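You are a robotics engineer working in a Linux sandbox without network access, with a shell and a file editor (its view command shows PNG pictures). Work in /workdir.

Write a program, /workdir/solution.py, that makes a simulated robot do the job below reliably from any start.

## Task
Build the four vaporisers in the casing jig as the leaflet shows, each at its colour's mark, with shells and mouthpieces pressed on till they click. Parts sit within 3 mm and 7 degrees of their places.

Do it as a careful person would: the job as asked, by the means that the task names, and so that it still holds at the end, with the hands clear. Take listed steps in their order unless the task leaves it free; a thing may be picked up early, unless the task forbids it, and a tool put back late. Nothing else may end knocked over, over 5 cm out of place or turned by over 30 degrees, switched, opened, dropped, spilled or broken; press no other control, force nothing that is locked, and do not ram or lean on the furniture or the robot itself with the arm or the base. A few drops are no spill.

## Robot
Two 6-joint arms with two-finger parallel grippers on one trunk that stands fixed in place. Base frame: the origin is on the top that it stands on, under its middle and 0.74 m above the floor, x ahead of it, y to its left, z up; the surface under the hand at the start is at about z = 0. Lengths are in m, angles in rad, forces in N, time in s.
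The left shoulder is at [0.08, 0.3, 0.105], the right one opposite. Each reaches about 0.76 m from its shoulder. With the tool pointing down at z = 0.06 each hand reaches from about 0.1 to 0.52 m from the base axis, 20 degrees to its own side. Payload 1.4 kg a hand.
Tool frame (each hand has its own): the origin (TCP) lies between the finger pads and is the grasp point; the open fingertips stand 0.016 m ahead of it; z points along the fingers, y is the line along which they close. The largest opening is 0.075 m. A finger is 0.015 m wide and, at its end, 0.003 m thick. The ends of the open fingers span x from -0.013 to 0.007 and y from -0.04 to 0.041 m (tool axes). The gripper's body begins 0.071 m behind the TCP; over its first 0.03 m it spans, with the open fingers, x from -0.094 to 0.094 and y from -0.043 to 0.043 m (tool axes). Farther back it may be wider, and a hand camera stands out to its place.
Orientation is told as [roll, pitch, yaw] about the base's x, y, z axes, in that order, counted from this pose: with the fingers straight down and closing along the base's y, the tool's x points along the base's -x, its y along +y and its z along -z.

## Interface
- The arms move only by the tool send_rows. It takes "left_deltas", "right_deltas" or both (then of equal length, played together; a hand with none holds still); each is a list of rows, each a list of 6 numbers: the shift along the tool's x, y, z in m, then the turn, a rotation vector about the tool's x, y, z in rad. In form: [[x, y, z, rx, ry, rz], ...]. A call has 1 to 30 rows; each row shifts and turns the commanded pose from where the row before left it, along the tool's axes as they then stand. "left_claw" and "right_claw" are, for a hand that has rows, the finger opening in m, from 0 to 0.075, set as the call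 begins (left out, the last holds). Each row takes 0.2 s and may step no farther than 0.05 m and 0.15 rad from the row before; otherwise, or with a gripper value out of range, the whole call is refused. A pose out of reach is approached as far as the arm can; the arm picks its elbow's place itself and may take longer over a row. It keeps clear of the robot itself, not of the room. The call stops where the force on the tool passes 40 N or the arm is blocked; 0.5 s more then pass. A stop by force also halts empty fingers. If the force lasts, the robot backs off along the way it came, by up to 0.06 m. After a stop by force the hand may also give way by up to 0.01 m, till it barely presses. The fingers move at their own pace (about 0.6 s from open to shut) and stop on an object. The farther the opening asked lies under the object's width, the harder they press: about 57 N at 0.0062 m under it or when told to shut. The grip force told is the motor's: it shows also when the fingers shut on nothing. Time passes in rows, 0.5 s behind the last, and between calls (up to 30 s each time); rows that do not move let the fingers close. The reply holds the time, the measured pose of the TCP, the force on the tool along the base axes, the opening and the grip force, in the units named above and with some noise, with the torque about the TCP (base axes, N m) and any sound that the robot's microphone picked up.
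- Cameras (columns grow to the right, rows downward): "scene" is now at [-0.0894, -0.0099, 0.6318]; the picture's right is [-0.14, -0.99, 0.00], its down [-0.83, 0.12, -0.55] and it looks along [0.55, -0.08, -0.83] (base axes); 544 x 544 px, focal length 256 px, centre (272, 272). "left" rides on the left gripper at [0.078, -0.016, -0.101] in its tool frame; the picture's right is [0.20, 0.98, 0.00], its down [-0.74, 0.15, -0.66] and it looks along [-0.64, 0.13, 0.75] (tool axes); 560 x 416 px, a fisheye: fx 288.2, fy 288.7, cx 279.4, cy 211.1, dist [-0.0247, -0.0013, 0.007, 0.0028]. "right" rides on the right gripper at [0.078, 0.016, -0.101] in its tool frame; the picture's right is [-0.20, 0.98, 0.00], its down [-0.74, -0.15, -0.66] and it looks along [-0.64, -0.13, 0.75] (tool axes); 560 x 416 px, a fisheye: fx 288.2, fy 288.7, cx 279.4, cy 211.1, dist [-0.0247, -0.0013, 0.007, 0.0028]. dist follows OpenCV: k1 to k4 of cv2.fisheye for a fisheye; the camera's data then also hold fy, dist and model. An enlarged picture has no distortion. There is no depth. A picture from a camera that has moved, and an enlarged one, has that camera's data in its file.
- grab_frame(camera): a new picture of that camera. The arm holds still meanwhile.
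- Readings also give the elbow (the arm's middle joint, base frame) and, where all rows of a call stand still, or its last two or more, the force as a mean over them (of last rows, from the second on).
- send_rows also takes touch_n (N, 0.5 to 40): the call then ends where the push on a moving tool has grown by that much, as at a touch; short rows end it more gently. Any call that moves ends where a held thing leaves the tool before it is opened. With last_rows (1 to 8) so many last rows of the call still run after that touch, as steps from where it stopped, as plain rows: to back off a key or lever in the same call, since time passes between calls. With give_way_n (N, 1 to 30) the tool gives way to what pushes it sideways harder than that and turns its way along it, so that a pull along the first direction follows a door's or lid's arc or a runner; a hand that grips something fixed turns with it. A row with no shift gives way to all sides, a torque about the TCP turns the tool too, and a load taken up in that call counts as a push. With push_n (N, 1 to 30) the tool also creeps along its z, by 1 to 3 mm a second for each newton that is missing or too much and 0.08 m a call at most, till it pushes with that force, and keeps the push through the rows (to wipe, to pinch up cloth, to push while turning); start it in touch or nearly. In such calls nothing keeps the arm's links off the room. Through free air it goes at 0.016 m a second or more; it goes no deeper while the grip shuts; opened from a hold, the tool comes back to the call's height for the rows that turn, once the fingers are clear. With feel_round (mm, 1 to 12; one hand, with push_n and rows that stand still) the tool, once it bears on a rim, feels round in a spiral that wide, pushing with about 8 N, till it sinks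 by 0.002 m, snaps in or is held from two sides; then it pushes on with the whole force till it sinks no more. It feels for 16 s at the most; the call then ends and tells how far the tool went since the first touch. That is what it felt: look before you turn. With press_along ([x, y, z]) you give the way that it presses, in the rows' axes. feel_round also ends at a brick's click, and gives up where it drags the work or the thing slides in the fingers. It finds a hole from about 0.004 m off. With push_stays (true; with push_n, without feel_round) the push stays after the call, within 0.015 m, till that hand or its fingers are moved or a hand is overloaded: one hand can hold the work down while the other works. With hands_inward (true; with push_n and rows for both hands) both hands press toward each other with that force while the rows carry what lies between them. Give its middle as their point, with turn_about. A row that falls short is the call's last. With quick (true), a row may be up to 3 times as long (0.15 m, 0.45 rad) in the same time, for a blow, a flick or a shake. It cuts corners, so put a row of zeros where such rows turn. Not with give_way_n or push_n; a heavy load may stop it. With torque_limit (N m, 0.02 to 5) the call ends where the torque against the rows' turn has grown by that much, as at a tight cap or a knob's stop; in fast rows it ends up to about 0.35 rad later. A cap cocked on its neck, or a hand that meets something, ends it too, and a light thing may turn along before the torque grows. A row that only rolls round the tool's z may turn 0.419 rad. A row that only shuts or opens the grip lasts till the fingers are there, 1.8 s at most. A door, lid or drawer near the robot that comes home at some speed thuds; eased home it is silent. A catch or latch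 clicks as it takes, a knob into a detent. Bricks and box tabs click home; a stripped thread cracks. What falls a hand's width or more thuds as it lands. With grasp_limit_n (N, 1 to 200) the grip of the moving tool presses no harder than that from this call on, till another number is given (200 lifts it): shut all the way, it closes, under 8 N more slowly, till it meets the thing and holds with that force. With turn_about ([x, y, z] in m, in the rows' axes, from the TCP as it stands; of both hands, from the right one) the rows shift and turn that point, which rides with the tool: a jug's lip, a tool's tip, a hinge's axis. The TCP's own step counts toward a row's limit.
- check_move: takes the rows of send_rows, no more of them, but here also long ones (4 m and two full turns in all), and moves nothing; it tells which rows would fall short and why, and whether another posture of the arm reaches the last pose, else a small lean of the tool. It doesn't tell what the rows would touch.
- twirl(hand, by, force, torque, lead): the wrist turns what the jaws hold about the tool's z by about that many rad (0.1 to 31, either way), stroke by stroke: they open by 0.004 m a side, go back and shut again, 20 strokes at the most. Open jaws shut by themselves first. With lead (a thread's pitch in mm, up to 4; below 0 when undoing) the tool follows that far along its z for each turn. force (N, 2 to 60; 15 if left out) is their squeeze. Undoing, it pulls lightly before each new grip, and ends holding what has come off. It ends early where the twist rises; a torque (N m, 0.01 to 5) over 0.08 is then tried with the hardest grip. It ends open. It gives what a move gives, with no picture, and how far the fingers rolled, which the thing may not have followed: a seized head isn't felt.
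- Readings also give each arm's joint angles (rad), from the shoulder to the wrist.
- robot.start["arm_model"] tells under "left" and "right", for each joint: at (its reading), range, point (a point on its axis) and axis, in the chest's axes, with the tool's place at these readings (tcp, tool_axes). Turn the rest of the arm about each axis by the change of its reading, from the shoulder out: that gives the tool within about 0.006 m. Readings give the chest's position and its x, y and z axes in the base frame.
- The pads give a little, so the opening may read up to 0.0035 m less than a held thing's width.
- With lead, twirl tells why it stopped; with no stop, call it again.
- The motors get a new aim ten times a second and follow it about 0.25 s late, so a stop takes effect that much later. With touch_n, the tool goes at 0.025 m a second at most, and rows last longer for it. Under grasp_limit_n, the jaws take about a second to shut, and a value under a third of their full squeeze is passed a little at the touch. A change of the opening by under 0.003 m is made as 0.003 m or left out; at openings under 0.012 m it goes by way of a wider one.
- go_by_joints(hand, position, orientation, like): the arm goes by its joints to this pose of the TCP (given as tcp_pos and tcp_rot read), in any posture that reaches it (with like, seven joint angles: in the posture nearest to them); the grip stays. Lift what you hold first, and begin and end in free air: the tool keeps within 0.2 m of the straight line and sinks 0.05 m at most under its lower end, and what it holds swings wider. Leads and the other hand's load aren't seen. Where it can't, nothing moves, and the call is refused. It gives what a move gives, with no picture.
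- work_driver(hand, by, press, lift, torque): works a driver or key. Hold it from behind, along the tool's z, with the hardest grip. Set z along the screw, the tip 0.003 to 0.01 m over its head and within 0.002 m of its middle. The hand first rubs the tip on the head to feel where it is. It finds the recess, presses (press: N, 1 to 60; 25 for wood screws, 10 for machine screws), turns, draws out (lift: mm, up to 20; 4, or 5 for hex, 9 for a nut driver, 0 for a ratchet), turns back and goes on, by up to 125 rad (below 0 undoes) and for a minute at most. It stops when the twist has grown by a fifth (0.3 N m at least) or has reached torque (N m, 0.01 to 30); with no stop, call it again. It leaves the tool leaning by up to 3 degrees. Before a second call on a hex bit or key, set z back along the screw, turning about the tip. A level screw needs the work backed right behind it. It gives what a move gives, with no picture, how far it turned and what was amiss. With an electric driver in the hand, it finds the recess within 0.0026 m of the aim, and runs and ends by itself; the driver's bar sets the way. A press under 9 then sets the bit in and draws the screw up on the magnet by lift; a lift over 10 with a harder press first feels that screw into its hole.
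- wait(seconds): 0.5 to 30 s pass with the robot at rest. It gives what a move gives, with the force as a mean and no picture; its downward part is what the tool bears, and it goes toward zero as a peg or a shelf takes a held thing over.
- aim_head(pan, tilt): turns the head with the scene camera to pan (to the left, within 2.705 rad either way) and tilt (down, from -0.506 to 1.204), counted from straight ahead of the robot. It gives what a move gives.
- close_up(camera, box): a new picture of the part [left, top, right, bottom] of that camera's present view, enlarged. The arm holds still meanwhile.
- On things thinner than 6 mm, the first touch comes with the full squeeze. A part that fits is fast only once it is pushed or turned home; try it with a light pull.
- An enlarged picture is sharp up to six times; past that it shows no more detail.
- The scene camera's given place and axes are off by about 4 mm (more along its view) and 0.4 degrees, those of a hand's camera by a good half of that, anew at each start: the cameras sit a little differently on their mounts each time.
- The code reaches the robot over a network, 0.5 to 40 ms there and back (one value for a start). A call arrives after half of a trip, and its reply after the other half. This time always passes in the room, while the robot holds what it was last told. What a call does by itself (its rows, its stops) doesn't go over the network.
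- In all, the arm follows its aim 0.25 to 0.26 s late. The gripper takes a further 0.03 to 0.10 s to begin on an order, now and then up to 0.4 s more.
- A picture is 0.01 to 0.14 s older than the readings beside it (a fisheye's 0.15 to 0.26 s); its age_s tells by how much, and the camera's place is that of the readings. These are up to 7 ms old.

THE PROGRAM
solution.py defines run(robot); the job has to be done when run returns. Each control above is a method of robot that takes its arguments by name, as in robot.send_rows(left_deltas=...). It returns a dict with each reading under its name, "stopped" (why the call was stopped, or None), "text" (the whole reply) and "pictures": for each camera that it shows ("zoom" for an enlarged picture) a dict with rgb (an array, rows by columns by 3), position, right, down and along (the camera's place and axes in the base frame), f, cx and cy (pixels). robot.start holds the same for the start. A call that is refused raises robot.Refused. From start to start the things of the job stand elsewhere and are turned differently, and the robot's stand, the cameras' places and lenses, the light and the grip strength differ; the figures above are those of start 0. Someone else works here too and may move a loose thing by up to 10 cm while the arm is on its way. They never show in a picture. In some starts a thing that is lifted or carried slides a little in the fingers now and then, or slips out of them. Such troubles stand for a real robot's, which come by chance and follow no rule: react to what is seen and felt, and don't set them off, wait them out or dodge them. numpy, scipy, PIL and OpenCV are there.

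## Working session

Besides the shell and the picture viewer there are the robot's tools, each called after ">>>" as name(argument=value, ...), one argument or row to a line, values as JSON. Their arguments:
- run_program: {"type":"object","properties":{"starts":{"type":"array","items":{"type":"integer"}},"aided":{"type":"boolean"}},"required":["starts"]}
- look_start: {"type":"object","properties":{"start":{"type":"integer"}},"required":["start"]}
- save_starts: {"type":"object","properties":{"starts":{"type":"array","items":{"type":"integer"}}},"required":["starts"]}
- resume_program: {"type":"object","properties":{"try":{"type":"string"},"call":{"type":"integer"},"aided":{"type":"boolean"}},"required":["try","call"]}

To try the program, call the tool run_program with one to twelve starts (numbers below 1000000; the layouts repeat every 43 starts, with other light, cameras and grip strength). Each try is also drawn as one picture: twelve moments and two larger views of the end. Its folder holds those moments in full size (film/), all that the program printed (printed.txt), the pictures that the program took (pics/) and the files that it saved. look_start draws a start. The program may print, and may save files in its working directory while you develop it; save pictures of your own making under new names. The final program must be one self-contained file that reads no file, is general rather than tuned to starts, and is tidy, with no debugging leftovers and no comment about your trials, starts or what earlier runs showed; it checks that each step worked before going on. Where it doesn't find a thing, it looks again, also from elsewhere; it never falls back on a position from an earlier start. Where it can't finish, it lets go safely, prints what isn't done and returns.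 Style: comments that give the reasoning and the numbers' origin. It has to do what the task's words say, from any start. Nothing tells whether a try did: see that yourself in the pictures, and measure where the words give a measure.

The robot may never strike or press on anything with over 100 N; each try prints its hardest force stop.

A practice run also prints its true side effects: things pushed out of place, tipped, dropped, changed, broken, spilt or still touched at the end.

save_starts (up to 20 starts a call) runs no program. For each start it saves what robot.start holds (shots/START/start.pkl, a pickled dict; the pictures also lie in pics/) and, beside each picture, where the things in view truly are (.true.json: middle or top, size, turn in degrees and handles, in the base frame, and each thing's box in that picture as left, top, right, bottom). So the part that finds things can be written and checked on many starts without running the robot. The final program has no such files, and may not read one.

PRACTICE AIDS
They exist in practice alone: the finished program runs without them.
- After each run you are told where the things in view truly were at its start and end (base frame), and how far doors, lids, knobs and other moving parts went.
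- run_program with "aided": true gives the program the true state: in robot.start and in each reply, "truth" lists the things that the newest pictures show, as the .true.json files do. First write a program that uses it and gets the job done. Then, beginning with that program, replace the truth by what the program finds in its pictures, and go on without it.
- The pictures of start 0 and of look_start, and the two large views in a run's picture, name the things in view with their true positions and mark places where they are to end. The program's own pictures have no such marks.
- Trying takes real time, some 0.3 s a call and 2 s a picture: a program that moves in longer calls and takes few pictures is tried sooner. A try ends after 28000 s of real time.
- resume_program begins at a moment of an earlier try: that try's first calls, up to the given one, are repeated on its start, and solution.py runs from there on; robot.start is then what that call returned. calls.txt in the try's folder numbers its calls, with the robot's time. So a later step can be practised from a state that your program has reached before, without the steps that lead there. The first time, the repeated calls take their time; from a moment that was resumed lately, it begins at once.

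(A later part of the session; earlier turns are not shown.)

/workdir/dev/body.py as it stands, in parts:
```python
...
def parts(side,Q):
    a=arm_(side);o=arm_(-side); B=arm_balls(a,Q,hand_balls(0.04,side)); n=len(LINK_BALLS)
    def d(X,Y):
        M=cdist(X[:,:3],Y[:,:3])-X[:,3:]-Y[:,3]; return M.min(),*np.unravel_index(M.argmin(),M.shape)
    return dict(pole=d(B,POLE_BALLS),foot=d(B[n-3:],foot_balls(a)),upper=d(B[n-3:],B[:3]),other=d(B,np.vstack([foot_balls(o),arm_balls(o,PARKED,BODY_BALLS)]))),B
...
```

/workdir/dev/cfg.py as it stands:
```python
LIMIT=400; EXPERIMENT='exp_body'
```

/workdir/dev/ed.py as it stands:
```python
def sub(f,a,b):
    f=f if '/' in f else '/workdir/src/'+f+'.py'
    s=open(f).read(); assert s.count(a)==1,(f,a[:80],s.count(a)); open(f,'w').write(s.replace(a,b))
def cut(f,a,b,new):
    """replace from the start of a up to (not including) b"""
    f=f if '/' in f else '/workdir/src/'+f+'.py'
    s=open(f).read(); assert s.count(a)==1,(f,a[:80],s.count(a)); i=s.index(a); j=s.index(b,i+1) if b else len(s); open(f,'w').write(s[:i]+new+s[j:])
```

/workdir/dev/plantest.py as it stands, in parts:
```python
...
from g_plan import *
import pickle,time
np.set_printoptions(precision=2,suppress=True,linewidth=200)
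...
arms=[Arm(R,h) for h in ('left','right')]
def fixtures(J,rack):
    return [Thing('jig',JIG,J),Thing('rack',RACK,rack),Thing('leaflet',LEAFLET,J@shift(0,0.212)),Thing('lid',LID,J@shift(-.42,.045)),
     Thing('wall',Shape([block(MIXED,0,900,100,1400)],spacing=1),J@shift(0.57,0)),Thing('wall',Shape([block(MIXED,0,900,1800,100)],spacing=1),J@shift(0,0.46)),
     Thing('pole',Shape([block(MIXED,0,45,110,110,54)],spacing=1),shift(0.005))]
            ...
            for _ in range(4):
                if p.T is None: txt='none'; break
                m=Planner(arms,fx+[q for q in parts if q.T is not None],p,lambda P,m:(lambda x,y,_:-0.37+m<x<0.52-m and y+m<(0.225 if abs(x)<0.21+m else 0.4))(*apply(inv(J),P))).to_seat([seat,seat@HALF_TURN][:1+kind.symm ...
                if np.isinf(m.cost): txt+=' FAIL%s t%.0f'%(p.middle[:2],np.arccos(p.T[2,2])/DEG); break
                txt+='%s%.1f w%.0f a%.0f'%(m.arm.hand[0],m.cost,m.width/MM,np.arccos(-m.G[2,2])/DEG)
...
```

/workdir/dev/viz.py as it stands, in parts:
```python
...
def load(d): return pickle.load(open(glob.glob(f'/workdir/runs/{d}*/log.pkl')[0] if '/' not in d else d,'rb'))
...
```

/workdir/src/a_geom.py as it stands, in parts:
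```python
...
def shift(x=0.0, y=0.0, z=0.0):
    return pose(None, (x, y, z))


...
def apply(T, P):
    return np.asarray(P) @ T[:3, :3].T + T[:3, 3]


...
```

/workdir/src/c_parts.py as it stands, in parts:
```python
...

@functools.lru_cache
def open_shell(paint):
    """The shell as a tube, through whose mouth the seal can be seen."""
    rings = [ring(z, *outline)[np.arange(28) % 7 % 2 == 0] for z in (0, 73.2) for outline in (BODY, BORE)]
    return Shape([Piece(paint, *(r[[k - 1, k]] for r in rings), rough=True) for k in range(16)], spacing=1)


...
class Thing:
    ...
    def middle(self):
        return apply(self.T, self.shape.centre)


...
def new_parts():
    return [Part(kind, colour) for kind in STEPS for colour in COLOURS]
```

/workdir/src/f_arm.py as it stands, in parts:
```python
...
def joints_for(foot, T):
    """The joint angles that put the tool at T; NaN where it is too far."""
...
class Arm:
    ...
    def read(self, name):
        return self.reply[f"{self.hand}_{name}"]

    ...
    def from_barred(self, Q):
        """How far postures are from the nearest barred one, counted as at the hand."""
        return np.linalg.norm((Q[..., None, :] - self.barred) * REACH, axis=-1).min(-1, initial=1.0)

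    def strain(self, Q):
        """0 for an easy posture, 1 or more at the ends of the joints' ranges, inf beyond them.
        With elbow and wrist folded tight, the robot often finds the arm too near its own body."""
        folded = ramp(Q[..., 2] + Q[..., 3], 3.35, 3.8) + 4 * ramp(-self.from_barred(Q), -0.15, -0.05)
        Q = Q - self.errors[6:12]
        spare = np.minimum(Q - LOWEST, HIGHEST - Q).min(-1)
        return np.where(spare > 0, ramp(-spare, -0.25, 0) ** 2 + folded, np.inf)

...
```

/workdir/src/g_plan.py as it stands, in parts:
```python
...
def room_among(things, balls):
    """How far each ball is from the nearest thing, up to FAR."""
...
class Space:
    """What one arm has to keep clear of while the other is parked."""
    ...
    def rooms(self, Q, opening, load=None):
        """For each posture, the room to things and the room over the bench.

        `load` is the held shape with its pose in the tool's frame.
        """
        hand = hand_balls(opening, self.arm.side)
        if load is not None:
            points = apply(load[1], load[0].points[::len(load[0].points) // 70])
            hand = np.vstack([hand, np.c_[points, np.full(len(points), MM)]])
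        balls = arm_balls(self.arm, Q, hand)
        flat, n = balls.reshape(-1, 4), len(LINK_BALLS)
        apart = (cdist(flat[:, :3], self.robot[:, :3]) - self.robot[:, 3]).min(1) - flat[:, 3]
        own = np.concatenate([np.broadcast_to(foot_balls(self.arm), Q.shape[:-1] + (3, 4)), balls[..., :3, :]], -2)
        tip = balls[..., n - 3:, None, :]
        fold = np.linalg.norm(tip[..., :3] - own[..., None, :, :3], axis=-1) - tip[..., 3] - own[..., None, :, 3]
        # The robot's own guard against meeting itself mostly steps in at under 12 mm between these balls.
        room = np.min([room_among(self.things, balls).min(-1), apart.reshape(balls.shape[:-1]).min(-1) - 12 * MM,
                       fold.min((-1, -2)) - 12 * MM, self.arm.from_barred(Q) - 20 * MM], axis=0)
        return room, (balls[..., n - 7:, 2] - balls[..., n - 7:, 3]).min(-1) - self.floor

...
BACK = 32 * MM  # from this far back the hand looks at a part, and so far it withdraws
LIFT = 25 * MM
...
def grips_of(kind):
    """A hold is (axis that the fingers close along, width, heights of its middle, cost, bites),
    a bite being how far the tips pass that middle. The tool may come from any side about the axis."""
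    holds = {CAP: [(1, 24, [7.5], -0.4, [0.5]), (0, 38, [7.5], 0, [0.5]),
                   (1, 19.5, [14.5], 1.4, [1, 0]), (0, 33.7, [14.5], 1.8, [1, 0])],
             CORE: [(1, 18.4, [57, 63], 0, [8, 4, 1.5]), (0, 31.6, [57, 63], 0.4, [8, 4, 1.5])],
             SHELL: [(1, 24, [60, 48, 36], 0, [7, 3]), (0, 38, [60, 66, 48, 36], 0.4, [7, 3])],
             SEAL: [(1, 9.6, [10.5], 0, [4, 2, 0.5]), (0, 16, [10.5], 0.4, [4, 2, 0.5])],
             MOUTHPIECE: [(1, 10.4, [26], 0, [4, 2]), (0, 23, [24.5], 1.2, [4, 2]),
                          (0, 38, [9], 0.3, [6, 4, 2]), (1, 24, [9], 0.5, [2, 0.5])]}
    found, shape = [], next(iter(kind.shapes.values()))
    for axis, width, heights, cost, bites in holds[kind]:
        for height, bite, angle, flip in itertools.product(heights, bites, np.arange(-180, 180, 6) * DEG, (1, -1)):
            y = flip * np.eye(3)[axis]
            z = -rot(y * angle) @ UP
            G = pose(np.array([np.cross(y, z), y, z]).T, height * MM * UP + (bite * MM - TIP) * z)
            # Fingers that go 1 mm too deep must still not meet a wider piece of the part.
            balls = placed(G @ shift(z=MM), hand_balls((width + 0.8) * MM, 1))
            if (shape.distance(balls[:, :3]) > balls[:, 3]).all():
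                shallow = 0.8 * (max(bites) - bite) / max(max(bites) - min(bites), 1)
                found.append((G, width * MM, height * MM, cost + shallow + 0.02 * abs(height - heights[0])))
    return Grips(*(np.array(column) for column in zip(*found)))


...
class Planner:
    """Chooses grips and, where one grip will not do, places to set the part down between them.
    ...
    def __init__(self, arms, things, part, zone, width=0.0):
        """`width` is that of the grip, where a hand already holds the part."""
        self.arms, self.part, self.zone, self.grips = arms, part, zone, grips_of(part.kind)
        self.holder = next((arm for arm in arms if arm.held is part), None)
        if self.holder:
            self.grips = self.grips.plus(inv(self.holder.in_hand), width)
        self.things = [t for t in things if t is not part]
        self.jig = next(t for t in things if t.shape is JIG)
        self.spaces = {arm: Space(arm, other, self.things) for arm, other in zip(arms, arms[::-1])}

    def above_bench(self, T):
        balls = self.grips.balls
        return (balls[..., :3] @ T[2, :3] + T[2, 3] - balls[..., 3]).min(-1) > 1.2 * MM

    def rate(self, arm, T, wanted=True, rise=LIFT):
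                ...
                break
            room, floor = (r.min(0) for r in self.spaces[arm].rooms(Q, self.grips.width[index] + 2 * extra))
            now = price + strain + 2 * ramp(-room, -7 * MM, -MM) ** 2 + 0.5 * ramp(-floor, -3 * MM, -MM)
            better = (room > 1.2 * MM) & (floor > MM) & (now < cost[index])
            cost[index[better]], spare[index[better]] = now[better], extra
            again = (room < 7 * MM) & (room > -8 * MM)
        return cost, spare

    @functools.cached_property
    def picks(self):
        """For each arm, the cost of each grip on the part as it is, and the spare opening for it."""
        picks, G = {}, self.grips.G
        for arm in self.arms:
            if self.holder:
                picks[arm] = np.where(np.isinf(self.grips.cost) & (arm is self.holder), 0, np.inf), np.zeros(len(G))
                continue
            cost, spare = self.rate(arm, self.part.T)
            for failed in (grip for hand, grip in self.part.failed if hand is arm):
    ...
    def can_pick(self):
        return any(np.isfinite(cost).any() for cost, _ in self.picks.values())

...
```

```bash
cd /workdir; cat src/devlog.py; cat src/e_find.py
```

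```text
"""Development logging; not part of the solution."""
import os, pickle, time, re, sys, io
import numpy as np, cv2
np.set_printoptions(precision=2, suppress=True, linewidth=200)
ON=False; n=0; clock=0.0; T0=time.time(); file=None; CFG={}; calls=0; ROBOT=None
class OverTime(BaseException): pass
class Proxy:
    def __init__(s,robot): s._r=robot; s.start=robot.start; s.Refused=robot.Refused
    def __getattr__(s,name):
        f=getattr(s._r,name)
        def call(**k):
            global calls,clock
            if time.time()-T0>CFG['LIMIT']: raise OverTime()
            r=f(**k); calls+=1; clock=r.get('clock',clock); s.last=r
            return r
        return call
def begin(robot):
    global ON,file,ROBOT
    ON=True; file=open('dev.txt','w'); os.makedirs('fits',exist_ok=True)
    exec(open('/workdir/dev/cfg.py').read(),CFG); ROBOT=Proxy(robot); return ROBOT
def say(*a):
    if ON: print('%4.0f %4.0f'%(clock,time.time()-T0),*a,file=file,flush=True)
def reply(arm):
    for l in arm.reply['text'].split('\n'):
        if not re.match(r'(left|right)[_ ](tcp|ft|mean|gripper|grasp|joint|elbow)|clock|chest|head|stops so far',l): say('   !',l[:260])
    if ON: pickle.dump((calls,arm.hand,arm.aim,{k:v for k,v in arm.reply.items() if k not in('pictures','truth')}),open('replies.pkl','ab'))
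def six(d): return '(%s)mm (%s)deg'%(' '.join('%.1f'%(x*1e3) for x in d[:3]),' '.join('%.1f'%np.degrees(x) for x in d[3:]))
def registry():
    import c_parts as c
    R={k:getattr(c,k) for k in dir(c) if isinstance(getattr(c,k),(c.Shape,c.Kind))}
    for k,kind in list(R.items()):
        if isinstance(kind,c.Kind): R.update({f'{k}.{p}':s for p,s in kind.shapes.items()})
    return R
def _view(pic,gains,C):
    from d_view import View
    return View(pic,gains,C)
def dump(obj,path):
    import c_parts as c, d_view
    names={id(v):k for k,v in registry().items()}
    class P(pickle.Pickler):
        def persistent_id(s,o):
            if id(o) in names: return names[id(o)]
            if isinstance(o,Proxy): return 'ROBOT'
            if isinstance(o,c.Shape) and hasattr(o,'opening'): return 'fingers %r'%o.opening
        def reducer_override(s,o):
            if isinstance(o,d_view.View): return _view,(*o.made_of,o.C)
            if isinstance(o,d_view.Outline): return int,()
            return NotImplemented
    with open(path,'wb') as f: P(f).dump(obj)
def load(path):
    import c_parts as c
    R=registry()
    class U(pickle.Unpickler):
        def persistent_load(s,k): return ROBOT if k=='ROBOT' else c.fingers_shape(float(k.split()[1].replace('np.float64(','').strip(')'))) if k.startswith('fingers') else R[k]
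    return U(open(path,'rb')).load()
def checkpoint(tag,*state):
    if ON and CFG.get('CHECK',1) and ROBOT is not None: dump(state,'ck%04d.pkl'%calls); say('   CK',calls,tag)
def resume():
    global calls
    calls=int(re.search(r'ck(\d+)',CFG['RESUME']).group(1)); return load('/workdir/runs/'+CFG['RESUME'])
def picture(view): return np.ascontiguousarray(np.clip(view.image*125,0,255).astype('u1')[...,::-1])
def overlay(im,fits):
    for f in fits:
        if hasattr(f,'outline') and f.count:
            f.outline.move(f.T)
            for (u,v),m,g in zip(f.outline.uv,f.miss,f.found):
                cv2.circle(im,(int(u*16),int(v*16)),14,(255,0,255) if g>.5 and abs(m)<2 else (0,255,255),-1,cv2.LINE_AA,4)
    return im
def fit(view,fits,tag):
    global n
    if not ON: return
    fits=fits if isinstance(fits,(list,tuple)) else [fits]
    im=overlay(picture(view),fits)
    n+=1; cv2.putText(im,'%d %s %.0fs'%(n,tag,clock),(4,16),0,0.5,(255,255,255),1,cv2.LINE_AA)
    cv2.imwrite('fits/%03d.jpg'%n,im,[1,88])
    dump((tag,view,fits),'fits/%03d.pkl'%n)
    say('   #%d'%n,tag,' '.join('sup %.2f n %d'%(f.support,f.count) for f in fits))
def scene(view,parts,*more):
    if not ON: return
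    global n
    from d_view import Outline,inv
    im=picture(view)
    for p in parts:
        if p.T is not None:
            for u,v in Outline(view,p.shape,inv(view.C)@p.T,most=60).uv: cv2.circle(im,(int(u*16),int(v*16)),14,(255,0,255),-1,cv2.LINE_AA,4)
    n+=1; cv2.imwrite('fits/%03d.jpg'%n,im,[1,88]); dump(('scene',view,parts,*more),'fits/%03d.pkl'%n)
    say('   #%d scene; missing'%n,[p.name for p in parts if p.T is None])
def start_number(): return int(re.search(r'start(\d+)',os.getcwd()).group(1))
def choose(job): return [job.nests[k] for k in CFG.get('NESTS',{}).get(start_number(),range(4))]
def truth(name=''):
    """aided runs: what the newest pictures show"""
    return [(t['name'],t['centre'],t.get('tilt'),t.get('yaw')) for t in ROBOT.last.get('truth') or [] if name in t['name']][:2]
def own(A,B):
    """B seen from A, in A's axes"""
    from a_geom import gap,turn6
    return six(turn6(A[:3,:3].T)@gap(A,B))
def move(m,tag):
    say(tag,m.part.name,m.arm.hand,"cost %.1f width %.0f height %.0f lean %.0f"%(m.cost,m.width*1e3,m.height*1e3,np.degrees(np.arccos(np.clip(-m.G[2,2],-1,1)))),"final" if m.rest is None else "via tilt %.0f at %s"%(np.degrees(np.arccos(np.clip(m.target[2,2],-1,1))),(m.rest[:2,3]*1e3).round()))
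def trouble(t,job):
    import traceback
    say('TROUBLE',t)
    if type(t).__name__!='Trouble': say(traceback.format_exc())
def versus(arm,tag):
    """aided: the held part as reckoned, and truly"""
    from a_geom import apply
    if arm.held.kind.name not in CFG.get('VERSUS',()): return
    T=arm.tool@arm.in_hand; c=apply(T,arm.held.shape.centre); v=arm.look(apply(T,arm.held.shape.corners),0.02); fit(v,[],tag)
    t=min(ROBOT.last.get('truth') or [],key=lambda t:np.linalg.norm(np.array(t['centre'])-c),default=None)
    if t: say('   versus',tag,(c*1e3).round(1),'tilt %.1f'%np.degrees(np.arccos(T[2,2])),'true',t['centre'],t.get('tilt'))
from c_parts import *  # DEV
from d_view import *  # DEV


def find_jig(view):
    """The jig's pose from a picture of the bench, or None."""
    cell = 3 * MM
    x, y = np.meshgrid(np.arange(0.1, 0.5, cell), np.arange(-0.55, 0.55, cell), indexing="ij")
    uv = view.pixels(np.stack([x, y, np.full_like(x, 6 * MM)], -1))
    flat = paints_of(view.sample(uv)) * view.inside(uv)[..., None]
    best = (0, None)
    for yaw in np.arange(-120, -59, 3) * DEG:
        score = 0
        for k, colour in enumerate(COLOURS):
            for paint, across, size in ((colour, -30, (3, 9)), (BLACK, 16, (2, 12)), (BLACK, -16, (2, 12))):
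                d = rz(yaw) @ [(k - 1.5) * 62 * MM, across * MM, 0] / cell
                mean = cv2.blur(flat[..., paint], size[::-1])
                moved = cv2.warpAffine(mean, np.float32([[1, 0, -d[1]], [0, 1, -d[0]]]), mean.shape[::-1])
                score = score + moved * (1 if paint == colour else 0.25)
        at = np.unravel_index(score.argmax(), score.shape)
        best = max(best, (score[at], (x[at], y[at], yaw)), key=lambda b: b[0])
    if best[0] < 2.2:
        return None
    x, y, yaw = best[1]
    return pose(rz(yaw), (x, y, 0))


def locate(view, shape, guess, prior, others=(), slack=3 * MM, fine=True):
    """A Fit with poses and covariance in the world's frame; its result is in `world`."""
    back = inv(view.C)
    R = turn6(back[:3, :3])
    task = view, shape, back @ guess, R @ prior @ R.T, [(o.shape, back @ o.T) for o in others], slack
    fit = best_fit(*task) if fine else Fit(*task, fine=False)
    fit.world = view.C @ fit.T
    return fit


def in_sight(lens, C, P, things):
    """Which points a camera at pose C has in its picture, with none of the things before them."""
    back = inv(C)
    P = apply(back, P)
    rays, depth = unit(P), np.linalg.norm(P, axis=1)
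    seen = lens.inside(lens.project(P), 4) & (P[:, 2] > 0.03)
    for thing in things:
        near = np.flatnonzero(seen & (np.linalg.norm(np.cross(rays, apply(back, thing.middle)), axis=1) < thing.shape.radius))
        if len(near):
            seen[near] = thing.shape.hit(back @ thing.T, rays[near])[0] > depth[near] - 2 * MM
    return seen


def facing(view, core, fit, others):
    """How well a fit has the core's battery on the right side. Turned by half, a core has much the
    same outline, but its blue is then wrong over 0.2 to 0.45 of the battery's area."""
    back, battery = inv(view.C), Shape([p for p in core.shape.pieces if p.paint == BLUE])
    P = apply(fit.T, battery.corners)
    uv = view.project(P)
    margin = 0.25 * np.ptp(uv, axis=0).max()
    grid = np.stack(np.meshgrid(*np.linspace(uv.min(0) - margin, uv.max(0) + margin, 50).T), -1)
    rays, free = view.rays(grid.reshape(-1, 2)), view.inside(grid).ravel()
    depth, piece = core.shape.hit(fit.T, rays)
    drawn = np.isfinite(depth) & (core.shape.paints[piece] == BLUE)
    for other in others:
        behind = np.inf if BLUE in other.shape.paints else norm(P.mean(0))
        free &= other.shape.hit(back @ other.T, rays)[0] >= np.minimum(depth, behind)
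    wrong = np.abs(paints_of(view.sample(grid))[..., BLUE].ravel() - drawn)[free].sum()
    return 0.5 * fit.sharpness - wrong / max(np.isfinite(battery.hit(fit.T, rays)[0]).sum(), 1)


def shows_through(view, shape, fit, behind, others):
    """The share of a thing's edges that are seen although the fitted shape should hide them."""
    back = inv(view.C)
    lines = Outline(view, behind.shape, back @ behind.T, [(t.shape, back @ t.T) for t in others if t is not behind], 900)
    if len(lines) == 0:
        return 0.0
    hidden = np.all([np.isfinite(shape.hit(fit.T, view.rays(lines.uv + k * lines.normal))[0]) for k in (-6, 6)], axis=0)
    return (lines.search(2)[1][hidden] > 0.35).sum() / max(hidden.sum(), 10)


def draw(canvas, view, shape, T, step, corner=(0, 0), label=None):
    """Paints a shape at world pose T into a picture shrunk `step` times, far pieces first."""
    M = inv(view.C) @ T
    eye = inv(M)[:3, 3]
    for piece in sorted(shape.pieces, key=lambda p: -(abs(eye[2] - np.clip(eye[2], *p.span))
                                                      + 0.01 * norm(eye - p.middle))):
        P = apply(M, piece.corners)
        if P[:, 2].min() > 0.01:
            uv = (view.project(P) + 0.5) / step - 0.5 - corner
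            hull = cv2.convexHull(np.clip(uv * 16, -1e6, 1e6).astype(np.int32))
            cv2.fillConvexPoly(canvas, hull, int(piece.paint if label is None else label), cv2.LINE_8, 4)


def resting(shape, R, xy, floor=0.0):
    """The pose with turn R that has its middle over xy and its lowest corner on the floor."""
    return pose(R, (*(xy - (R @ shape.centre)[:2]), floor - (shape.corners @ R[2]).min()))


class Search:
    """Looks for parts in a view, by what they would add to a drawing of the things known.

    Each patch of paint that the drawing lacks is compared with every way a missing part
    can lie. The best few are fitted to the edges, and the one that explains most is kept.
    `flat` things lie under parts; `screens` may hide them; `zone` tells where parts can be.
    With `askew`, parts may also lean on something, as they do after a fall.
    """

    def __init__(self, view, flat, screens, zone, distance, askew=False):
        self.view, self.flat, self.screens, self.zone, self.askew = view, list(flat), list(screens), zone, askew
        self.step = max(1, round(1.3 * MM * view.f[0] / distance))
        self.paints = view.paint_map(self.step)
        self.parts = []

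    def floor(self, P):
        """What a part at P most likely stands on: the jig's plate or the bench."""
        x, y, _ = apply(inv(self.flat[0].T), P)
        return PLATE * MM * (JIG.low[0] < x < JIG.high[0] and JIG.low[1] < y < JIG.high[1])

    def gains(self):
        """For each paint, what a pixel gains by being drawn in it instead of as it is."""
        view, size = self.view, self.paints.shape[:2]
        labels, front, blind = (np.zeros(size, np.uint8) for _ in range(3))
        for thing in self.flat + sorted(self.parts, key=lambda t: -norm(t.middle - view.C[:3, 3])):
            draw(labels, view, thing.shape, thing.T, self.step)
        for things, canvas in ((self.parts, front), (self.screens, blind)):
            for thing in things:
                draw(canvas, view, thing.shape, thing.T, self.step, label=1)
        now = np.take_along_axis(self.paints, labels[..., None], 2)
        gain = self.paints[..., :LIGHT] - now
        # Where a known part is drawn, a new one may as well lie behind it.
        gain[front > 0] = np.maximum(gain[front > 0], -0.15)
        gain[blind > 0] = np.minimum(gain[blind > 0], 0) * 0.3
        return gain

    def patches(self, gain, paint):
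        """Box, area and place of each unexplained patch of a paint."""
        mask = cv2.morphologyEx((gain[..., paint] > 0.5).astype(np.uint8), cv2.MORPH_OPEN, np.ones((3, 3)))
        _, _, stats, centres = cv2.connectedComponentsWithStats(mask)
        for (x, y, w, h, area), centre in zip(stats[1:], centres[1:]):
            P = self.view.on_plane((centre + 0.5) * self.step - 0.5, 15 * MM)
            pixel = norm(P - self.view.C[:3, 3]) * self.step / self.view.f[0]
            if 50 < area * (pixel / MM) ** 2 < 9000 and self.zone(P):
                yield (x, y, w, h), area, P

    def template(self, shape, T):
        """A small drawing of the shape, and where its corner lies."""
        uv = (self.view.pixels(apply(T, shape.corners)) + 0.5) / self.step - 0.5
        corner = np.floor(uv.min(0)).astype(int) - 3
        size = np.minimum(np.ceil(uv.max(0)).astype(int) + 4 - corner, 400)
        canvas = np.zeros(size[::-1], np.uint8)
        draw(canvas, self.view, shape, T, self.step, corner)
        return canvas, corner

    @staticmethod
    def window(gain, corner, size):
        out = np.zeros((size[1], size[0], gain.shape[2]), np.float32)
        low, high = np.maximum(corner, 0), np.minimum(corner + size, gain.shape[1::-1])
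        if (high > low).all():
            (a, b), (c, d) = low - corner, high - corner
            out[b:d, a:c] = gain[low[1]:high[1], low[0]:high[0]]
        return out

    def scores(self, gain, part, canvas, low, size):
        """The gain of a drawing at each place in a window, less the same paint just outside it."""
        area = self.window(gain, low, size)
        rim = cv2.dilate((canvas > 0).astype(np.uint8), np.ones((5, 5))) > (canvas > 0)
        layers = [(np.maximum(area[..., part.paint], 0), -0.6 * rim)]
        layers += [(area[..., p], canvas == p) for p in set(part.shape.paints)]
        return sum(cv2.matchTemplate(np.ascontiguousarray(a), b.astype(np.float32), cv2.TM_CCORR) for a, b in layers)

    def guesses(self, gain, part, box, area):
        """The best place and heading for each way the part can lie on a patch."""
        view, shape = self.view, part.shape
        centre = (np.array(box[:2]) + np.array(box[2:]) / 2) * self.step
        leans = [rx(0)] + [turn(a * DEG) for turn in (rx, ry) for a in (22, -22) if self.askew and part.kind is not CORE]
        for lean, (rest, usual) in itertools.product(leans, part.kind.rests):
            rest = lean @ rest
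            half = part.kind.symmetric and abs(rest[2, 2]) > 0.99
            height = resting(shape, rest, np.zeros(2))[2, 3] + (rest @ shape.centre)[2]
            floor = self.floor(view.on_plane(centre, height))
            height += floor
            xy = view.on_plane(centre, height)[:2]
            found = []
            for yaw in np.arange(0, 180 if half else 360, 15) * DEG:
                T = resting(shape, rz(yaw) @ rest, xy, floor)
                canvas, corner = self.template(shape, T)
                if (canvas == part.paint).sum() > 5 * area:
                    continue
                v, u = np.nonzero(canvas == part.paint)
                if len(u) == 0:
                    continue
                # Slide it so that its main paint covers the patch, or any piece of a larger one.
                play = np.abs(np.array(box[2:]) - (np.ptp(u), np.ptp(v))) // 2 + 4
                low = np.array(box[:2]) + np.array(box[2:]) // 2 - ((u.min() + u.max()) // 2, (v.min() + v.max()) // 2) - play
                scores = self.scores(gain, part, canvas, low, 2 * play + canvas.shape[::-1])
                _, score, _, at = cv2.minMaxLoc(scores)
                moved = view.on_plane(centre + (low + at - corner) * self.step, height)[:2]
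                found.append((score * (0.9 + 0.1 * usual), yaw, usual, resting(shape, rz(yaw) @ rest, moved, floor)))
            found.sort(key=lambda f: -f[0])
            other = [f for f in found if abs(wrap(f[1] - found[0][1], np.pi if half else 2 * np.pi)) > 50 * DEG]
            for score, _, usual, T in found[:1] + other[:1]:
                yield score, part, usual, T

    def shading(self, shape, T, canvas, corner):
        """Correlation of the picture's lightness with the rule that tops are light and hollows dark."""
        v, u = np.nonzero(canvas)
        uv = np.stack([u, v], 1) + corner
        uv = uv[((uv >= 0) & (uv < self.paints.shape[1::-1])).all(1)][::max(1, len(uv) // 400)]
        rays = self.view.rays((uv + 0.5) * self.step - 0.5)
        M = inv(self.view.C) @ T
        depth, piece = shape.hit(M, rays)
        use = np.isfinite(depth) & (shape.paints[piece] == shape.paints[0])
        if use.sum() < 20:
            return 0.0
        P = apply(inv(M), rays[use] * depth[use, None])
        normals = np.stack([shape.distance(P + 1e-5 * e) - shape.distance(P - 1e-5 * e) for e in np.eye(3)], 1)
        model = np.where([shape.pieces[i].dark for i in piece[use]], -0.6, unit(normals) @ T[2, :3])
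        light = self.paints[uv[use, 1], uv[use, 0], LIGHT]
        model, light = model - model.mean(), light - light.mean()
        return float(model @ light / np.sqrt((model @ model + 0.02 * len(P)) * (light @ light + 0.005 * len(P))))

    def judge(self, gain, part, usual, T):
        """Fits a guess to the edges. Returns how likely it is beside other readings, how well it
        suits the picture (about 3.4 for a part in plain view, under 2.5 for a false one), and its pose."""
        near = [t for t in self.flat + self.parts + self.screens
                if t in self.screens or norm(t.middle - T[:3, 3]) < t.shape.radius + 0.15]
        loose = 10 if self.askew else 7 if part.kind is CORE and T[2, 2] < 0.9 else 0.7
        prior = spread([4, 4, loose * 0.6], [loose, loose, 10])
        if self.askew:  # it may lie on top of something, and so be nearer than it was thought
            sight = np.r_[unit(T[:3, 3] - self.view.C[:3, 3]) * 8 * MM, 0, 0, 0]
            prior += np.outer(sight, sight)
        fit = locate(self.view, part.shape, T, prior, near, 4 * MM, fine=False)
        canvas, corner = self.template(part.shape, fit.world)
        size = np.array(canvas.shape[::-1])
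        score = float(self.scores(gain, part, canvas, corner, size)[0, 0])
        if score < 0.2 * max((canvas > 0).sum(), 10) or not self.zone(apply(fit.world, part.shape.centre)):
            return -np.inf, 0.0, T
        lowest = apply(fit.world, part.shape.corners)[:, 2].min()
        if lowest < 0:  # it only seems smaller than it is
            sight = fit.world[:3, 3] - self.view.C[:3, 3]
            fit.world = shift(*sight * -lowest / min(sight[2], -0.05)) @ fit.world
        match = np.take_along_axis(self.window(self.paints, corner, size), canvas[..., None], 2)[canvas > 0].mean()
        back = inv(self.view.C)
        lines = Outline(self.view, part.shape, fit.T, [(t.shape, back @ t.T) for t in near], 150, plain=True)
        creases = lines.search(1)[1][lines.sign == 0] if len(lines) else []
        suits = (match + fit.support + (np.mean(creases) if len(creases) > 8 else 0.4)
                 + self.shading(part.shape, fit.world, canvas, corner))
        area = score * (self.step * norm(fit.T[:3, 3]) / self.view.f[0] / MM) ** 2
        return np.log(area) + suits + 0.5 * fit.sharpness + 0.7 * usual, suits, fit.world

    def run(self, missing, known=()):
        """Gives each missing part that is seen its pose; returns those parts."""
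        self.parts, missing, readings, found = list(known), list(missing), {}, []
        while missing:
            gain, options = self.gains(), []
            for paint in {part.paint for part in missing}:
                kinds = {p.kind: p for p in missing if p.paint == paint}
                for box, area, _ in self.patches(gain, paint):
                    key = (paint, *box, area)
                    if key not in readings:
                        guesses = sorted((g for p in kinds.values() for g in self.guesses(gain, p, box, area)),
                                         key=lambda g: -g[0])
                        readings[key] = [(*self.judge(gain, *g[1:]), g[1].kind) for g in guesses[:8]
                                         if g[0] > max(0.62 * guesses[0][0], 0.2 * area)]
                    options += [(likely, T, kinds[kind], key) for likely, suits, T, kind in readings[key]
                                if kind in kinds and suits > 2.45]
            if not options:
                break
            _, T, part, key = max(options, key=lambda option: option[0])
            loose = self.askew or (part.kind is CORE and T[2, 2] < 0.9)
            part.T, part.doubt = T, spread([2.5, 2.5, 3], 4) if loose else spread([2.5, 2.5, 0.7], [1, 1, 5])
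            readings[key] = []
            missing.remove(part)
            self.parts.append(part)
            found.append(part)
            # Readings of other patches that this part has just explained are void.
            for key, old in list(readings.items()):
                if any(norm(apply(r[2], r[3].centre) - part.middle) < 0.06 for r in old):
                    del readings[key]
        return found
```

```bash
cd /workdir; export OMP_NUM_THREADS=1 OPENBLAS_NUM_THREADS=1
python3 - <<'E'
import sys; sys.path.insert(0,'dev')
from ed import *
cut('g_plan',"        # The robot's own guard against meeting","        return room, (balls",'''        # The robot's own guard against meeting itself steps in at between -5 and 13 mm between these balls.
        body = np.minimum(apart.reshape(balls.shape[:-1]).min(-1), fold.min((-1, -2)))
        room = np.min([room_among(self.things, balls).min(-1), np.maximum(body - 12 * MM, (body + 8 * MM) / 3),
                       self.arm.from_barred(Q) - 20 * MM], axis=0)
''')
E
echo "LIMIT=3300" > dev/cfg.py
(python3 dev/plantest.py 1 2 > /tmp/p1.txt 2>&1 &) ; python3 dev/plantest.py 12 13 > /tmp/p2.txt 2>&1; sleep 15; cat /tmp/p1.txt /tmp/p2.txt
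```

```text
end cap 316 0.13; core 1440 0.32; shell 1680 0.47; top seal 228 0.13; mouthpiece 718 0.23; 
start 1 [ 0.31 -0.01]
   end c l-0.2 w24 a0 | r0.0 w24 a12 | l3.0 w38 a24>t0>l-0.0 w24 a12 | none
   core l3.0 w18 a72>t0>l0.0 w18 a12 | l0.0 w18 a12 | l0.4 w32 a12 | r0.0 w18 a12
   shell r2.6 w38 a42>t0>l0.4 w24 a12 | r4.6 w38 a48>t0>l0.6 w24 a12 | l1.1 w24 a12 | l2.7 w38 a54>t0>r0.4 w24 a12
   top s l1.5 w10 a6 | r2.8 w16 a12 | r1.5 w10 a12 | l2.2 w10 a24
   mouth r6.8 w38 a126>t111>r3.8 w38 a72>t24>l0.2 w10 a12 | r3.7 w38 a60>t24>l0.2 w10 a12 | r3.7 w38 a60>t24>r0.2 w10 a12 | r6.1 w38 a114>t111>r3.5 w38 a72>t24>r0.2 w10 a12
   time 74
start 2 [0.31 0.04]
   end c l-0.2 w24 a0 | l-0.2 w24 a0 | l0.4 w24 a0 | l-0.2 w24 a6
   core none | r0.1 w18 a12 | l0.0 w18 a12 | l0.0 w18 a12
   shell l0.6 w38 a12 | r6.0 w38 a132>t90>l2.8 w38 a42>t0>l0.5 w24 a12 | l2.8 w38 a42>t0>l0.7 w24 a12 |  FAIL[0.35 0.36] t90
   top s l1.6 w10 a0 | r1.8 w10 a18 | l1.5 w10 a12 | r4.1 w16 a18>t0>r1.6 w10 a6
   mouth r6.3 w38 a144>t111>l3.6 w38 a60>t24>l0.2 w10 a12 | r3.9 w38 a60>t24>l0.2 w10 a12 | l3.8 w38 a60>t24>l0.3 w10 a12 | r4.1 w38 a60>t24>r0.2 w10 a12
   time 66
end cap 316 0.15; core 1440 0.36; shell 1680 0.39; top seal 228 0.14; mouthpiece 718 0.26; 
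start 12 [0.3  0.09]
   end c l-0.2 w24 a0 | l-0.2 w24 a0 | l-0.2 w24 a0 | l2.9 w34 a12
   core l0.0 w18 a12 | r0.7 w32 a24 | l2.4 w18 a0>t0>l0.0 w18 a12 | l0.2 w18 a12
   shell l4.3 w38 a66>t0>l0.6 w24 a12 | l2.8 w38 a48>t0>l0.4 w24 a12 | l0.5 w24 a12 |  FAIL[0.41 0.4 ] t90
   top s l1.4 w10 a6 | l1.5 w10 a6 | l1.5 w10 a6 | l3.6 w10 a42>t0>r1.5 w10 a12
   mouth r3.7 w38 a60>t24>l0.2 w10 a12 | r3.6 w38 a60>t24>l0.1 w10 a12 | r6.2 w38 a102>t111>r3.5 w38 a60>t24>l0.2 w10 a12 | r3.7 w38 a60>t24>r0.3 w10 a12
   time 68
start 13 [ 0.25 -0.11]
   end c l-0.2 w24 a0 | r-0.2 w24 a0 | r-0.2 w24 a0 | r-0.2 w24 a0
   core r2.5 w18 a60>t0>l0.0 w18 a12 | r0.0 w18 a12 | l0.1 w18 a18 | r0.0 w18 a12
   shell l5.3 w38 a90>t90>l2.8 w38 a60>t0>l0.5 w24 a12 | r2.8 w38 a60>t0>r0.3 w24 a12 | r2.8 w38 a66>t0>r0.4 w24 a12 |  FAIL[0.31 0.21] t92
   top s r1.5 w10 a12 | r1.4 w10 a6 | r2.4 w16 a6 | r1.5 w10 a6
   mouth r6.4 w38 a96>t111>r3.9 w38 a60>t24>r0.1 w10 a12 | r6.0 w38 a114>t111>r3.5 w38 a60>t24>r0.1 w10 a12 | r6.1 w38 a60>t24>r0.1 w10 a12 | r6.6 w38 a96>t111>r3.8 w38 a60>t24>r0.3 w10 a12
   time 77
```

```bash
cd /workdir; export OMP_NUM_THREADS=1 OPENBLAS_NUM_THREADS=1; ls runs | tr '\n' ' ' | cut -c1-1500; cat dev/viz.py | head -50; cat > /tmp/t.py <<'E'
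import sys; sys.path.insert(0,'/workdir/src')
from g_plan import *
import pickle
np.set_printoptions(precision=0,suppress=True,linewidth=200)
for s in (0,1,2,3,5,6,7,10,11,12,13,14):
    lay=pickle.load(open(f'/tmp/lay{s}.pkl','rb')); J=lay['J']; parts=new_parts()
    out=[]
    for p,T in zip(parts,lay['parts']):
        if T is None: continue
        p.T=T; M=inv(J)@T; c=apply(M,p.shape.corners)
        out.append((c[:,0].min(),p.name,apply(M,p.shape.centre)*1e3,np.degrees(np.arccos(M[2,2])),np.degrees(np.arctan2(M[1,2],M[0,2]))))
    out.sort(key=lambda o:o[0])
    print(s,' | '.join('%.0f %s %s t%.0f d%.0f'%(o[0]*1e3,*o[1:]) for o in out[:3]), 'maxx %.0f'%max(o[2][0] for o in out))
E
python3 /tmp/t.py
```

```text
001_start0 003_start0 004_start0 004_start1 004_start10 004_start11 004_start12 004_start13 004_start14 004_start2 004_start3 004_start5 004_start6 004_start7 005_start0 006_start0 006_start10 006_start11 006_start6 007_start0 007_start1 007_start2 007_start3 008_start0 008_start10 008_start11 008_start6 009_start0 009_start10 009_start11 009_start2 010_start0 010_start2 011_start0 011_start10 011_start11 011_start2 012_start2 013_start2 014_start0 014_start10 014_start11 014_start2 015_start0 015_start1 015_start3 015_start5 016_start0 016_start10 016_start11 016_start2 017_start0 017_start1 
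import sys; sys.path.insert(0,'/workdir/src')
from e_find import *
import pickle,glob,time
np.set_printoptions(precision=4,suppress=True,linewidth=200)
def show(view,items,scale=1,crop=None,gain=130):
    im=np.clip(view.image*gain,0,255).astype('u1')[...,::-1]
    im=cv2.resize(im,None,fx=scale,fy=scale,interpolation=cv2.INTER_CUBIC)
    for it in items:
        o=it if isinstance(it,Outline) else Outline(view,it[0],it[1],it[2] if len(it)>2 else (),most=600,plain=True)
        for (u,v),sg in zip(o.uv,o.sign):
            cv2.circle(im,(int((u+.5)*scale*16-8),int((v+.5)*scale*16-8)),12,(255,0,255) if sg else (255,255,0),-1,cv2.LINE_AA,4)
    if crop is not None: im=im[int(crop[1]*scale):int(crop[3]*scale),int(crop[0]*scale):int(crop[2]*scale)]
    return np.ascontiguousarray(im)
def sheet(ims,cols=3,out='/tmp/m.png',labels=None,size=None):
    if size: ims=[cv2.resize(i,None,fx=size/max(i.shape[:2]),fy=size/max(i.shape[:2]),interpolation=cv2.INTER_AREA) for i in ims]
    h=max(i.shape[0] for i in ims);w=max(i.shape[1] for i in ims); rows=(len(ims)+cols-1)//cols
    W=np.zeros((h*rows,w*min(cols,len(ims)),3),'u1')
    for k,i in enumerate(ims):
        y,x=(k//cols)*h,(k%cols)*w; W[y:y+i.shape[0],x:x+i.shape[1]]=i
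        if labels: cv2.putText(W,str(labels[k]),(x+4,y+16),0,0.5,(255,255,255),1,cv2.LINE_AA)
    cv2.imwrite(out,W)
def load(d): return pickle.load(open(glob.glob(f'/workdir/runs/{d}*/log.pkl')[0] if '/' not in d else d,'rb'))
def rectify(v,T,axis,at,lo,hi,ppm=12,gamma=0.6):
    """picture on the plane axis=at (mm) of a thing at camera pose T, with a mm grid"""
    o=[a for a in range(3) if a!=axis]
    a,b=np.meshgrid(np.arange(lo[0],hi[0],1/ppm),np.arange(hi[1],lo[1],-1/ppm))
    P=np.zeros(a.shape+(3,)); P[...,axis]=at; P[...,o[0]]=a; P[...,o[1]]=b
    im=np.clip(np.maximum(v.sample(v.project(apply(T,P*MM))),0)**gamma*190,0,255).astype('u1')[...,::-1].copy()
    for x in range(int(np.ceil(lo[0]/5))*5,int(hi[0])+1,5):
        for y in range(int(np.ceil(lo[1]/5))*5,int(hi[1])+1,5):
            cv2.drawMarker(im,(int((x-lo[0])*ppm),int((hi[1]-y)*ppm)),(0,255,255) if x*y==0 else (255,0,255),0,7)
    return im
import json
def pic(run,n):
    f=glob.glob(f'/workdir/runs/{run}/pics/{n:03d}_*.png' if isinstance(n,int) else f'/workdir/runs/{run}/pics/{n}.png')[0]
    p=json.load(open(f[:-3]+'json')); p['rgb']=cv2.imread(f)[...,::-1].copy(); return p
0 -332 red end cap [-317.  -26.    9.] t1 d31 | -320 yellow end cap [-301.  175.    9.] t0 d115 | -285 purple shell [-248.  114.   12.] t90 d177 maxx 344
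1 -324 yellow shell [-284.   89.   12.] t90 d-42 | -319 blue end cap [-303. -146.    9.] t0 d180 | -262 purple shell [-241.  160.   12.] t90 d-86 maxx 351
2 -332 purple shell [-312.   49.   12.] t90 d-91 | -322 red end cap [-302.  131.    9.] t0 d-156 | -253 yellow shell [-212. -118.   12.] t90 d-143 maxx 379
3 -352 purple shell [-323.  186.   10.] t92 d107 | -344 yellow shell [-303.   49.   12.] t89 d20 | -316 red end cap [-302.  -61.    9.] t1 d17 maxx 368
5 -343 yellow end cap [-330.  165.    9.] t1 d40 | -316 red end cap [-299. -216.    9.] t0 d179 | -276 yellow shell [-236.   17.   12.] t90 d-16 maxx 357
6 -331 blue end cap [-312.   50.    9.] t0 d179 | -294 purple shell [-254.  178.   12.] t90 d12 | -238 yellow shell [-216.   30.   12.] t90 d96 maxx 399
7 -337 yellow end cap [-319.  -14.    9.] t1 d97 | -319 yellow shell [-281.   69.   12.] t90 d-178 | -305 purple shell [-263.  181.   11.] t92 d154 maxx 353
10 -344 purple end cap [-329.  185.    9.] t0 d69 | -343 yellow shell [-303.    4.   12.] t90 d-41 | -284 purple shell [-243.  145.   12.] t89 d-33 maxx 296
11 -344 purple shell [-306.  205.   12.] t90 d50 | -278 core [-262.   57.   40.] t1 d134 | -243 yellow shell [-205.  -54.   12.] t91 d-5 maxx 397
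12 -339 core [-327. -154.   40.] t0 d164 | -334 purple shell [-313.  106.   12.] t90 d-93 | -334 red end cap [-314.  -44.    9.] t0 d159 maxx 322
13 -339 purple shell [-317.   62.   10.] t92 d95 | -307 red shell [-267.  172.   12.] t90 d-165 | -272 yellow shell [-246. -153.   12.] t90 d-79 maxx 333
14 -341 yellow shell [-304.  -40.   11.] t91 d-178 | -336 core [-324.   40.   40.] t0 d49 | -328 purple shell [-289.  262.   12.] t90 d172 maxx 323
```

```bash
cd /workdir; export OMP_NUM_THREADS=1 OPENBLAS_NUM_THREADS=1
python3 - <<'E'
import sys; sys.path.insert(0,'dev')
from ed import *
cut('g_plan','''@functools.lru_cache
def grips_of(kind):''','''    holds = {CAP''','''@functools.lru_cache
def grips_of(kind, slants=(0,)):
    """A hold is (axis that the fingers close along, width, heights of its middle, cost, bites),
    a bite being how far the tips pass that middle. The tool may come from any side about the axis.
    With a slant, in degrees about the part's z, they close on its rounded corners instead."""
''')
cut('g_plan','''    for axis, width, heights, cost, bites in holds[kind]:''','''            z = -rot(y''','''    for (axis, width, heights, cost, bites), slant in itertools.product(holds[kind], slants):
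        if slant and axis:
            continue
        width += bool(slant)
        for height, bite, angle, flip in itertools.product(heights, bites, np.arange(-180, 180, 6) * DEG, (1, -1)):
            y = flip * rz(slant * DEG)[:, axis]
''')
sub('g_plan','''        self.spaces = {arm: Space(arm, other, self.things) for arm, other in zip(arms, arms[::-1])}
''','''        self.spaces = {arm: Space(arm, other, self.things) for arm, other in zip(arms, arms[::-1])}
        self.picks = self.ways_to_pick()
        if not self.can_pick():  # it may lie along a wall, or crosswise at the end of an arm's reach
            self.grips = grips_of(part.kind, (-15, 15))
            self.picks = self.ways_to_pick()
''')
sub('g_plan','''    @functools.cached_property
    def picks(self):''','''    def ways_to_pick(self):''')
E
sed -i 's/    for kind in STEPS:\n        out/XX/' dev/plantest.py
python3 - <<'E'
s=open('/workdir/dev/plantest.py').read()
s=s.replace("                if p.T is None: txt='none'; break\n","                if p.T is None: txt='none'; break\n                if ONLY and ONLY not in p.name: break\n").replace("import pickle,time","import pickle,time,os; ONLY=os.environ.get('ONLY')")
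open('/workdir/dev/plantest.py','w').write(s)
E
(ONLY=shell python3 dev/plantest.py 2 14 3 > /tmp/p1.txt 2>&1 &) ; ONLY=shell python3 dev/plantest.py 12 13 11 > /tmp/p2.txt 2>&1; sleep 10; grep -hE "start|shell|Err|line" /tmp/p1.txt /tmp/p2.txt
```

```text
end cap 316 0.14; core 1440 0.33; shell 1680 0.36; top seal 228 0.13; mouthpiece 718 0.24; 
start 2 [0.31 0.04]
   shell l0.6 w38 a12 | r6.0 w38 a132>t90>l2.8 w38 a42>t0>l0.5 w24 a12 | l2.8 w38 a42>t0>l0.7 w24 a12 | l12.0 w39 a90>t90>r2.6 w38 a42>t0>r0.5 w24 a12
start 14 [0.3  0.09]
   shell l5.8 w38 a90>t90>l2.9 w38 a66>t0>l0.6 w24 a12 | l5.6 w38 a96>t90>r2.5 w38 a48>t0>l0.4 w24 a12 | l0.4 w24 a12 | l12.5 w39 a90>t90>l4.2 w38 a66>t0>l0.7 w24 a12
start 3 [ 0.3  -0.21]
   shell l3.0 w38 a54>t0>r0.4 w24 a12 | r2.6 w38 a48>t0>r0.5 w24 a12 | r5.5 w38 a84>t90>r2.7 w38 a60>t0>r0.6 w38 a12 | l5.9 w38 a102>t90>r2.7 w38 a54>t0>r0.6 w38 a12
end cap 316 0.15; core 1440 0.34; shell 1680 0.37; top seal 228 0.13; mouthpiece 718 0.23; 
start 12 [0.3  0.09]
   shell l4.3 w38 a66>t0>l0.6 w24 a12 | l2.8 w38 a48>t0>l0.4 w24 a12 | l0.5 w24 a12 | l12.3 w39 a90>t90>l2.8 w38 a42>t0>l0.8 w24 a12
start 13 [ 0.25 -0.11]
   shell l5.3 w38 a90>t90>l2.8 w38 a60>t0>l0.5 w24 a12 | r2.8 w38 a60>t0>r0.3 w24 a12 | r2.8 w38 a66>t0>r0.4 w24 a12 |  FAIL[0.31 0.21] t92
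start 11 [ 0.25 -0.01]
   shell l2.9 w38 a54>t0>l0.3 w24 a12 | r3.2 w38 a66>t0>l0.3 w24 a12 | r3.2 w38 a48>t0>r0.3 w24 a12 | l5.8 w38 a96>t90>r2.9 w38 a54>t0>r0.3 w24 a12
```

```bash
cd /workdir; export OMP_NUM_THREADS=1 OPENBLAS_NUM_THREADS=1
cat > /tmp/t.py <<'E'
import sys; sys.argv=sys.argv[:1]; exec(open('/workdir/dev/plantest.py').read())
for s in (2,12,13,14):
    lay=pickle.load(open(f'/tmp/lay{s}.pkl','rb')); J=lay['J']; parts=new_parts()
    for p,T in zip(parts,lay['parts']): p.T=T
    p=parts[11]; fx=fixtures(J,lay['rack'])
    low=apply(p.T,p.shape.corners)[:,2].min(); p.T=shift(z=-low)@p.T
    pl=Planner(arms,fx+[q for q in parts if q.T is not None and q.kind not in (CAP,CORE)],p,lambda P,m:True)
    arm=arms[0]; cost,spare=pl.picks[arm]; print(s,'low',low*1e3,len(pl.grips.G),np.isfinite(cost).sum())
    for i in np.argsort(cost)[:3]:
        tool=p.T@pl.grips.G[i]; stops=[tool, tool @ shift(z=-BACK / 3), tool @ shift(z=-BACK), shift(z=LIFT / 2) @ tool, shift(z=LIFT) @ tool]
        Q=joints_for(arm.foot,np.array(stops)); r,f=pl.spaces[arm].rooms(Q,pl.grips.width[i]+2*spare[i])
        print('  cost %.1f own %.1f spare %.1f'%(cost[i],pl.grips.cost[i],spare[i]*1e3),'z',tool[:3,2],'strain',arm.strain(Q).max().round(2),'room',r*1e3,'floor',f[0]*1e3)
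E
python3 /tmp/t.py
```

```text
end cap 316 0.14; core 1440 0.33; shell 1680 0.36; top seal 228 0.13; mouthpiece 718 0.24; 
2 low -0.42314665326299505 1920 16
  cost 1.4 own 1.2 spare 7.0 z [-0.    0.25 -0.97] strain 0.0 room [15.03 17.7  23.05 15.03 15.03] floor 2.3077911287706487
  cost 1.5 own 1.2 spare 7.0 z [ 0.1   0.25 -0.96] strain 0.0 room [14.97 17.61 22.9  14.97 14.97] floor 1.885870865345315
  cost 1.5 own 1.3 spare 7.0 z [-0.    0.25 -0.97] strain 0.0 room [14.93 17.6  22.95 14.93 14.93] floor 2.338159609475541
12 low -0.44910465541712563 1920 23
  cost 1.3 own 1.2 spare 7.0 z [ 0.    0.24 -0.97] strain 0.0 room [12.9  14.64 16.58 12.9  13.23] floor 2.6996189316959036
  cost 1.4 own 1.2 spare 7.0 z [ 0.11  0.24 -0.97] strain 0.0 room [10.08 11.84 14.19 12.63 13.33] floor 2.3078883463849227
  cost 1.4 own 1.3 spare 7.0 z [ 0.    0.24 -0.97] strain 0.0 room [11.56 12.61 14.9  12.63 13.28] floor 2.7455162444658416
13 low -2.8872894973876724 1920 23
  cost 1.5 own 1.2 spare 4.0 z [ 0.05  0.27 -0.96] strain 0.0 room [ 7.74 10.58 18.62  7.74 10.09] floor 2.632673123972422
  cost 1.6 own 1.2 spare 4.0 z [-0.06  0.26 -0.96] strain 0.0 room [ 6.25  9.01 15.72  6.25  8.27] floor 2.669896506418303
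  cost 1.6 own 1.2 spare 7.0 z [ 0.15  0.27 -0.95] strain 0.0 room [ 7.53 10.92 17.58  8.74  8.89] floor 1.2674946209971096
14 low -0.9167926181932601 1920 28
  cost 1.4 own 1.2 spare 7.0 z [ 0.24 -0.04 -0.97] strain 0.0 room [22.17 29.6  40.   28.45 34.74] floor 2.3063100357929667
  cost 1.5 own 1.2 spare 7.0 z [ 0.25  0.06 -0.97] strain 0.0 room [17.3  24.82 39.87 23.58 29.87] floor 1.9249926504380657
  cost 1.5 own 1.3 spare 7.0 z [ 0.24 -0.04 -0.97] strain 0.0 room [21.43 28.86 40.   27.72 34.  ] floor 2.255698740060088
```

```bash
cd /workdir; export OMP_NUM_THREADS=1 OPENBLAS_NUM_THREADS=1
python3 - <<'E'
import sys; sys.path.insert(0,'dev')
from ed import *
sub('g_plan',"(-15, 15))","(0, -15, 15))")
sub('g_plan',"        width += bool(slant)\n","        width, cost = width + bool(slant), cost + bool(slant)\n")
E
sed -i 's/for p,T in zip(parts,lay\[.parts.\]): p.T=T$/for p,T in zip(parts,lay["parts"]): p.T=None if T is None else shift(z=max(0,-apply(T,p.shape.corners)[:,2].min()))@T/' dev/plantest.py
(ONLY='purple shell' python3 dev/plantest.py 2 14 > /tmp/p1.txt 2>&1 &) ; ONLY='purple shell' python3 dev/plantest.py 12 13 > /tmp/p2.txt 2>&1; sleep 5; grep -hE "start|  shell|Err|line|time" /tmp/p1.txt /tmp/p2.txt; cp -r src hist/src_1530
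```

```text
start 2 [0.31 0.04]
   shell  |  |  | l7.8 w39 a90>t90>r2.6 w38 a42>t0>r0.5 w24 a12
   time 13
start 14 [0.3  0.09]
   shell  |  |  | l8.1 w39 a90>t90>l2.8 w38 a66>t0>l0.7 w24 a12
   time 9
start 12 [0.3  0.09]
   shell  |  |  | l7.8 w39 a90>t90>l2.8 w38 a42>t0>l0.8 w24 a12
   time 12
start 13 [ 0.25 -0.11]
   shell  |  |  | l8.0 w39 a90>t90>r2.6 w38 a60>t0>r0.6 w24 a12
   time 9
```

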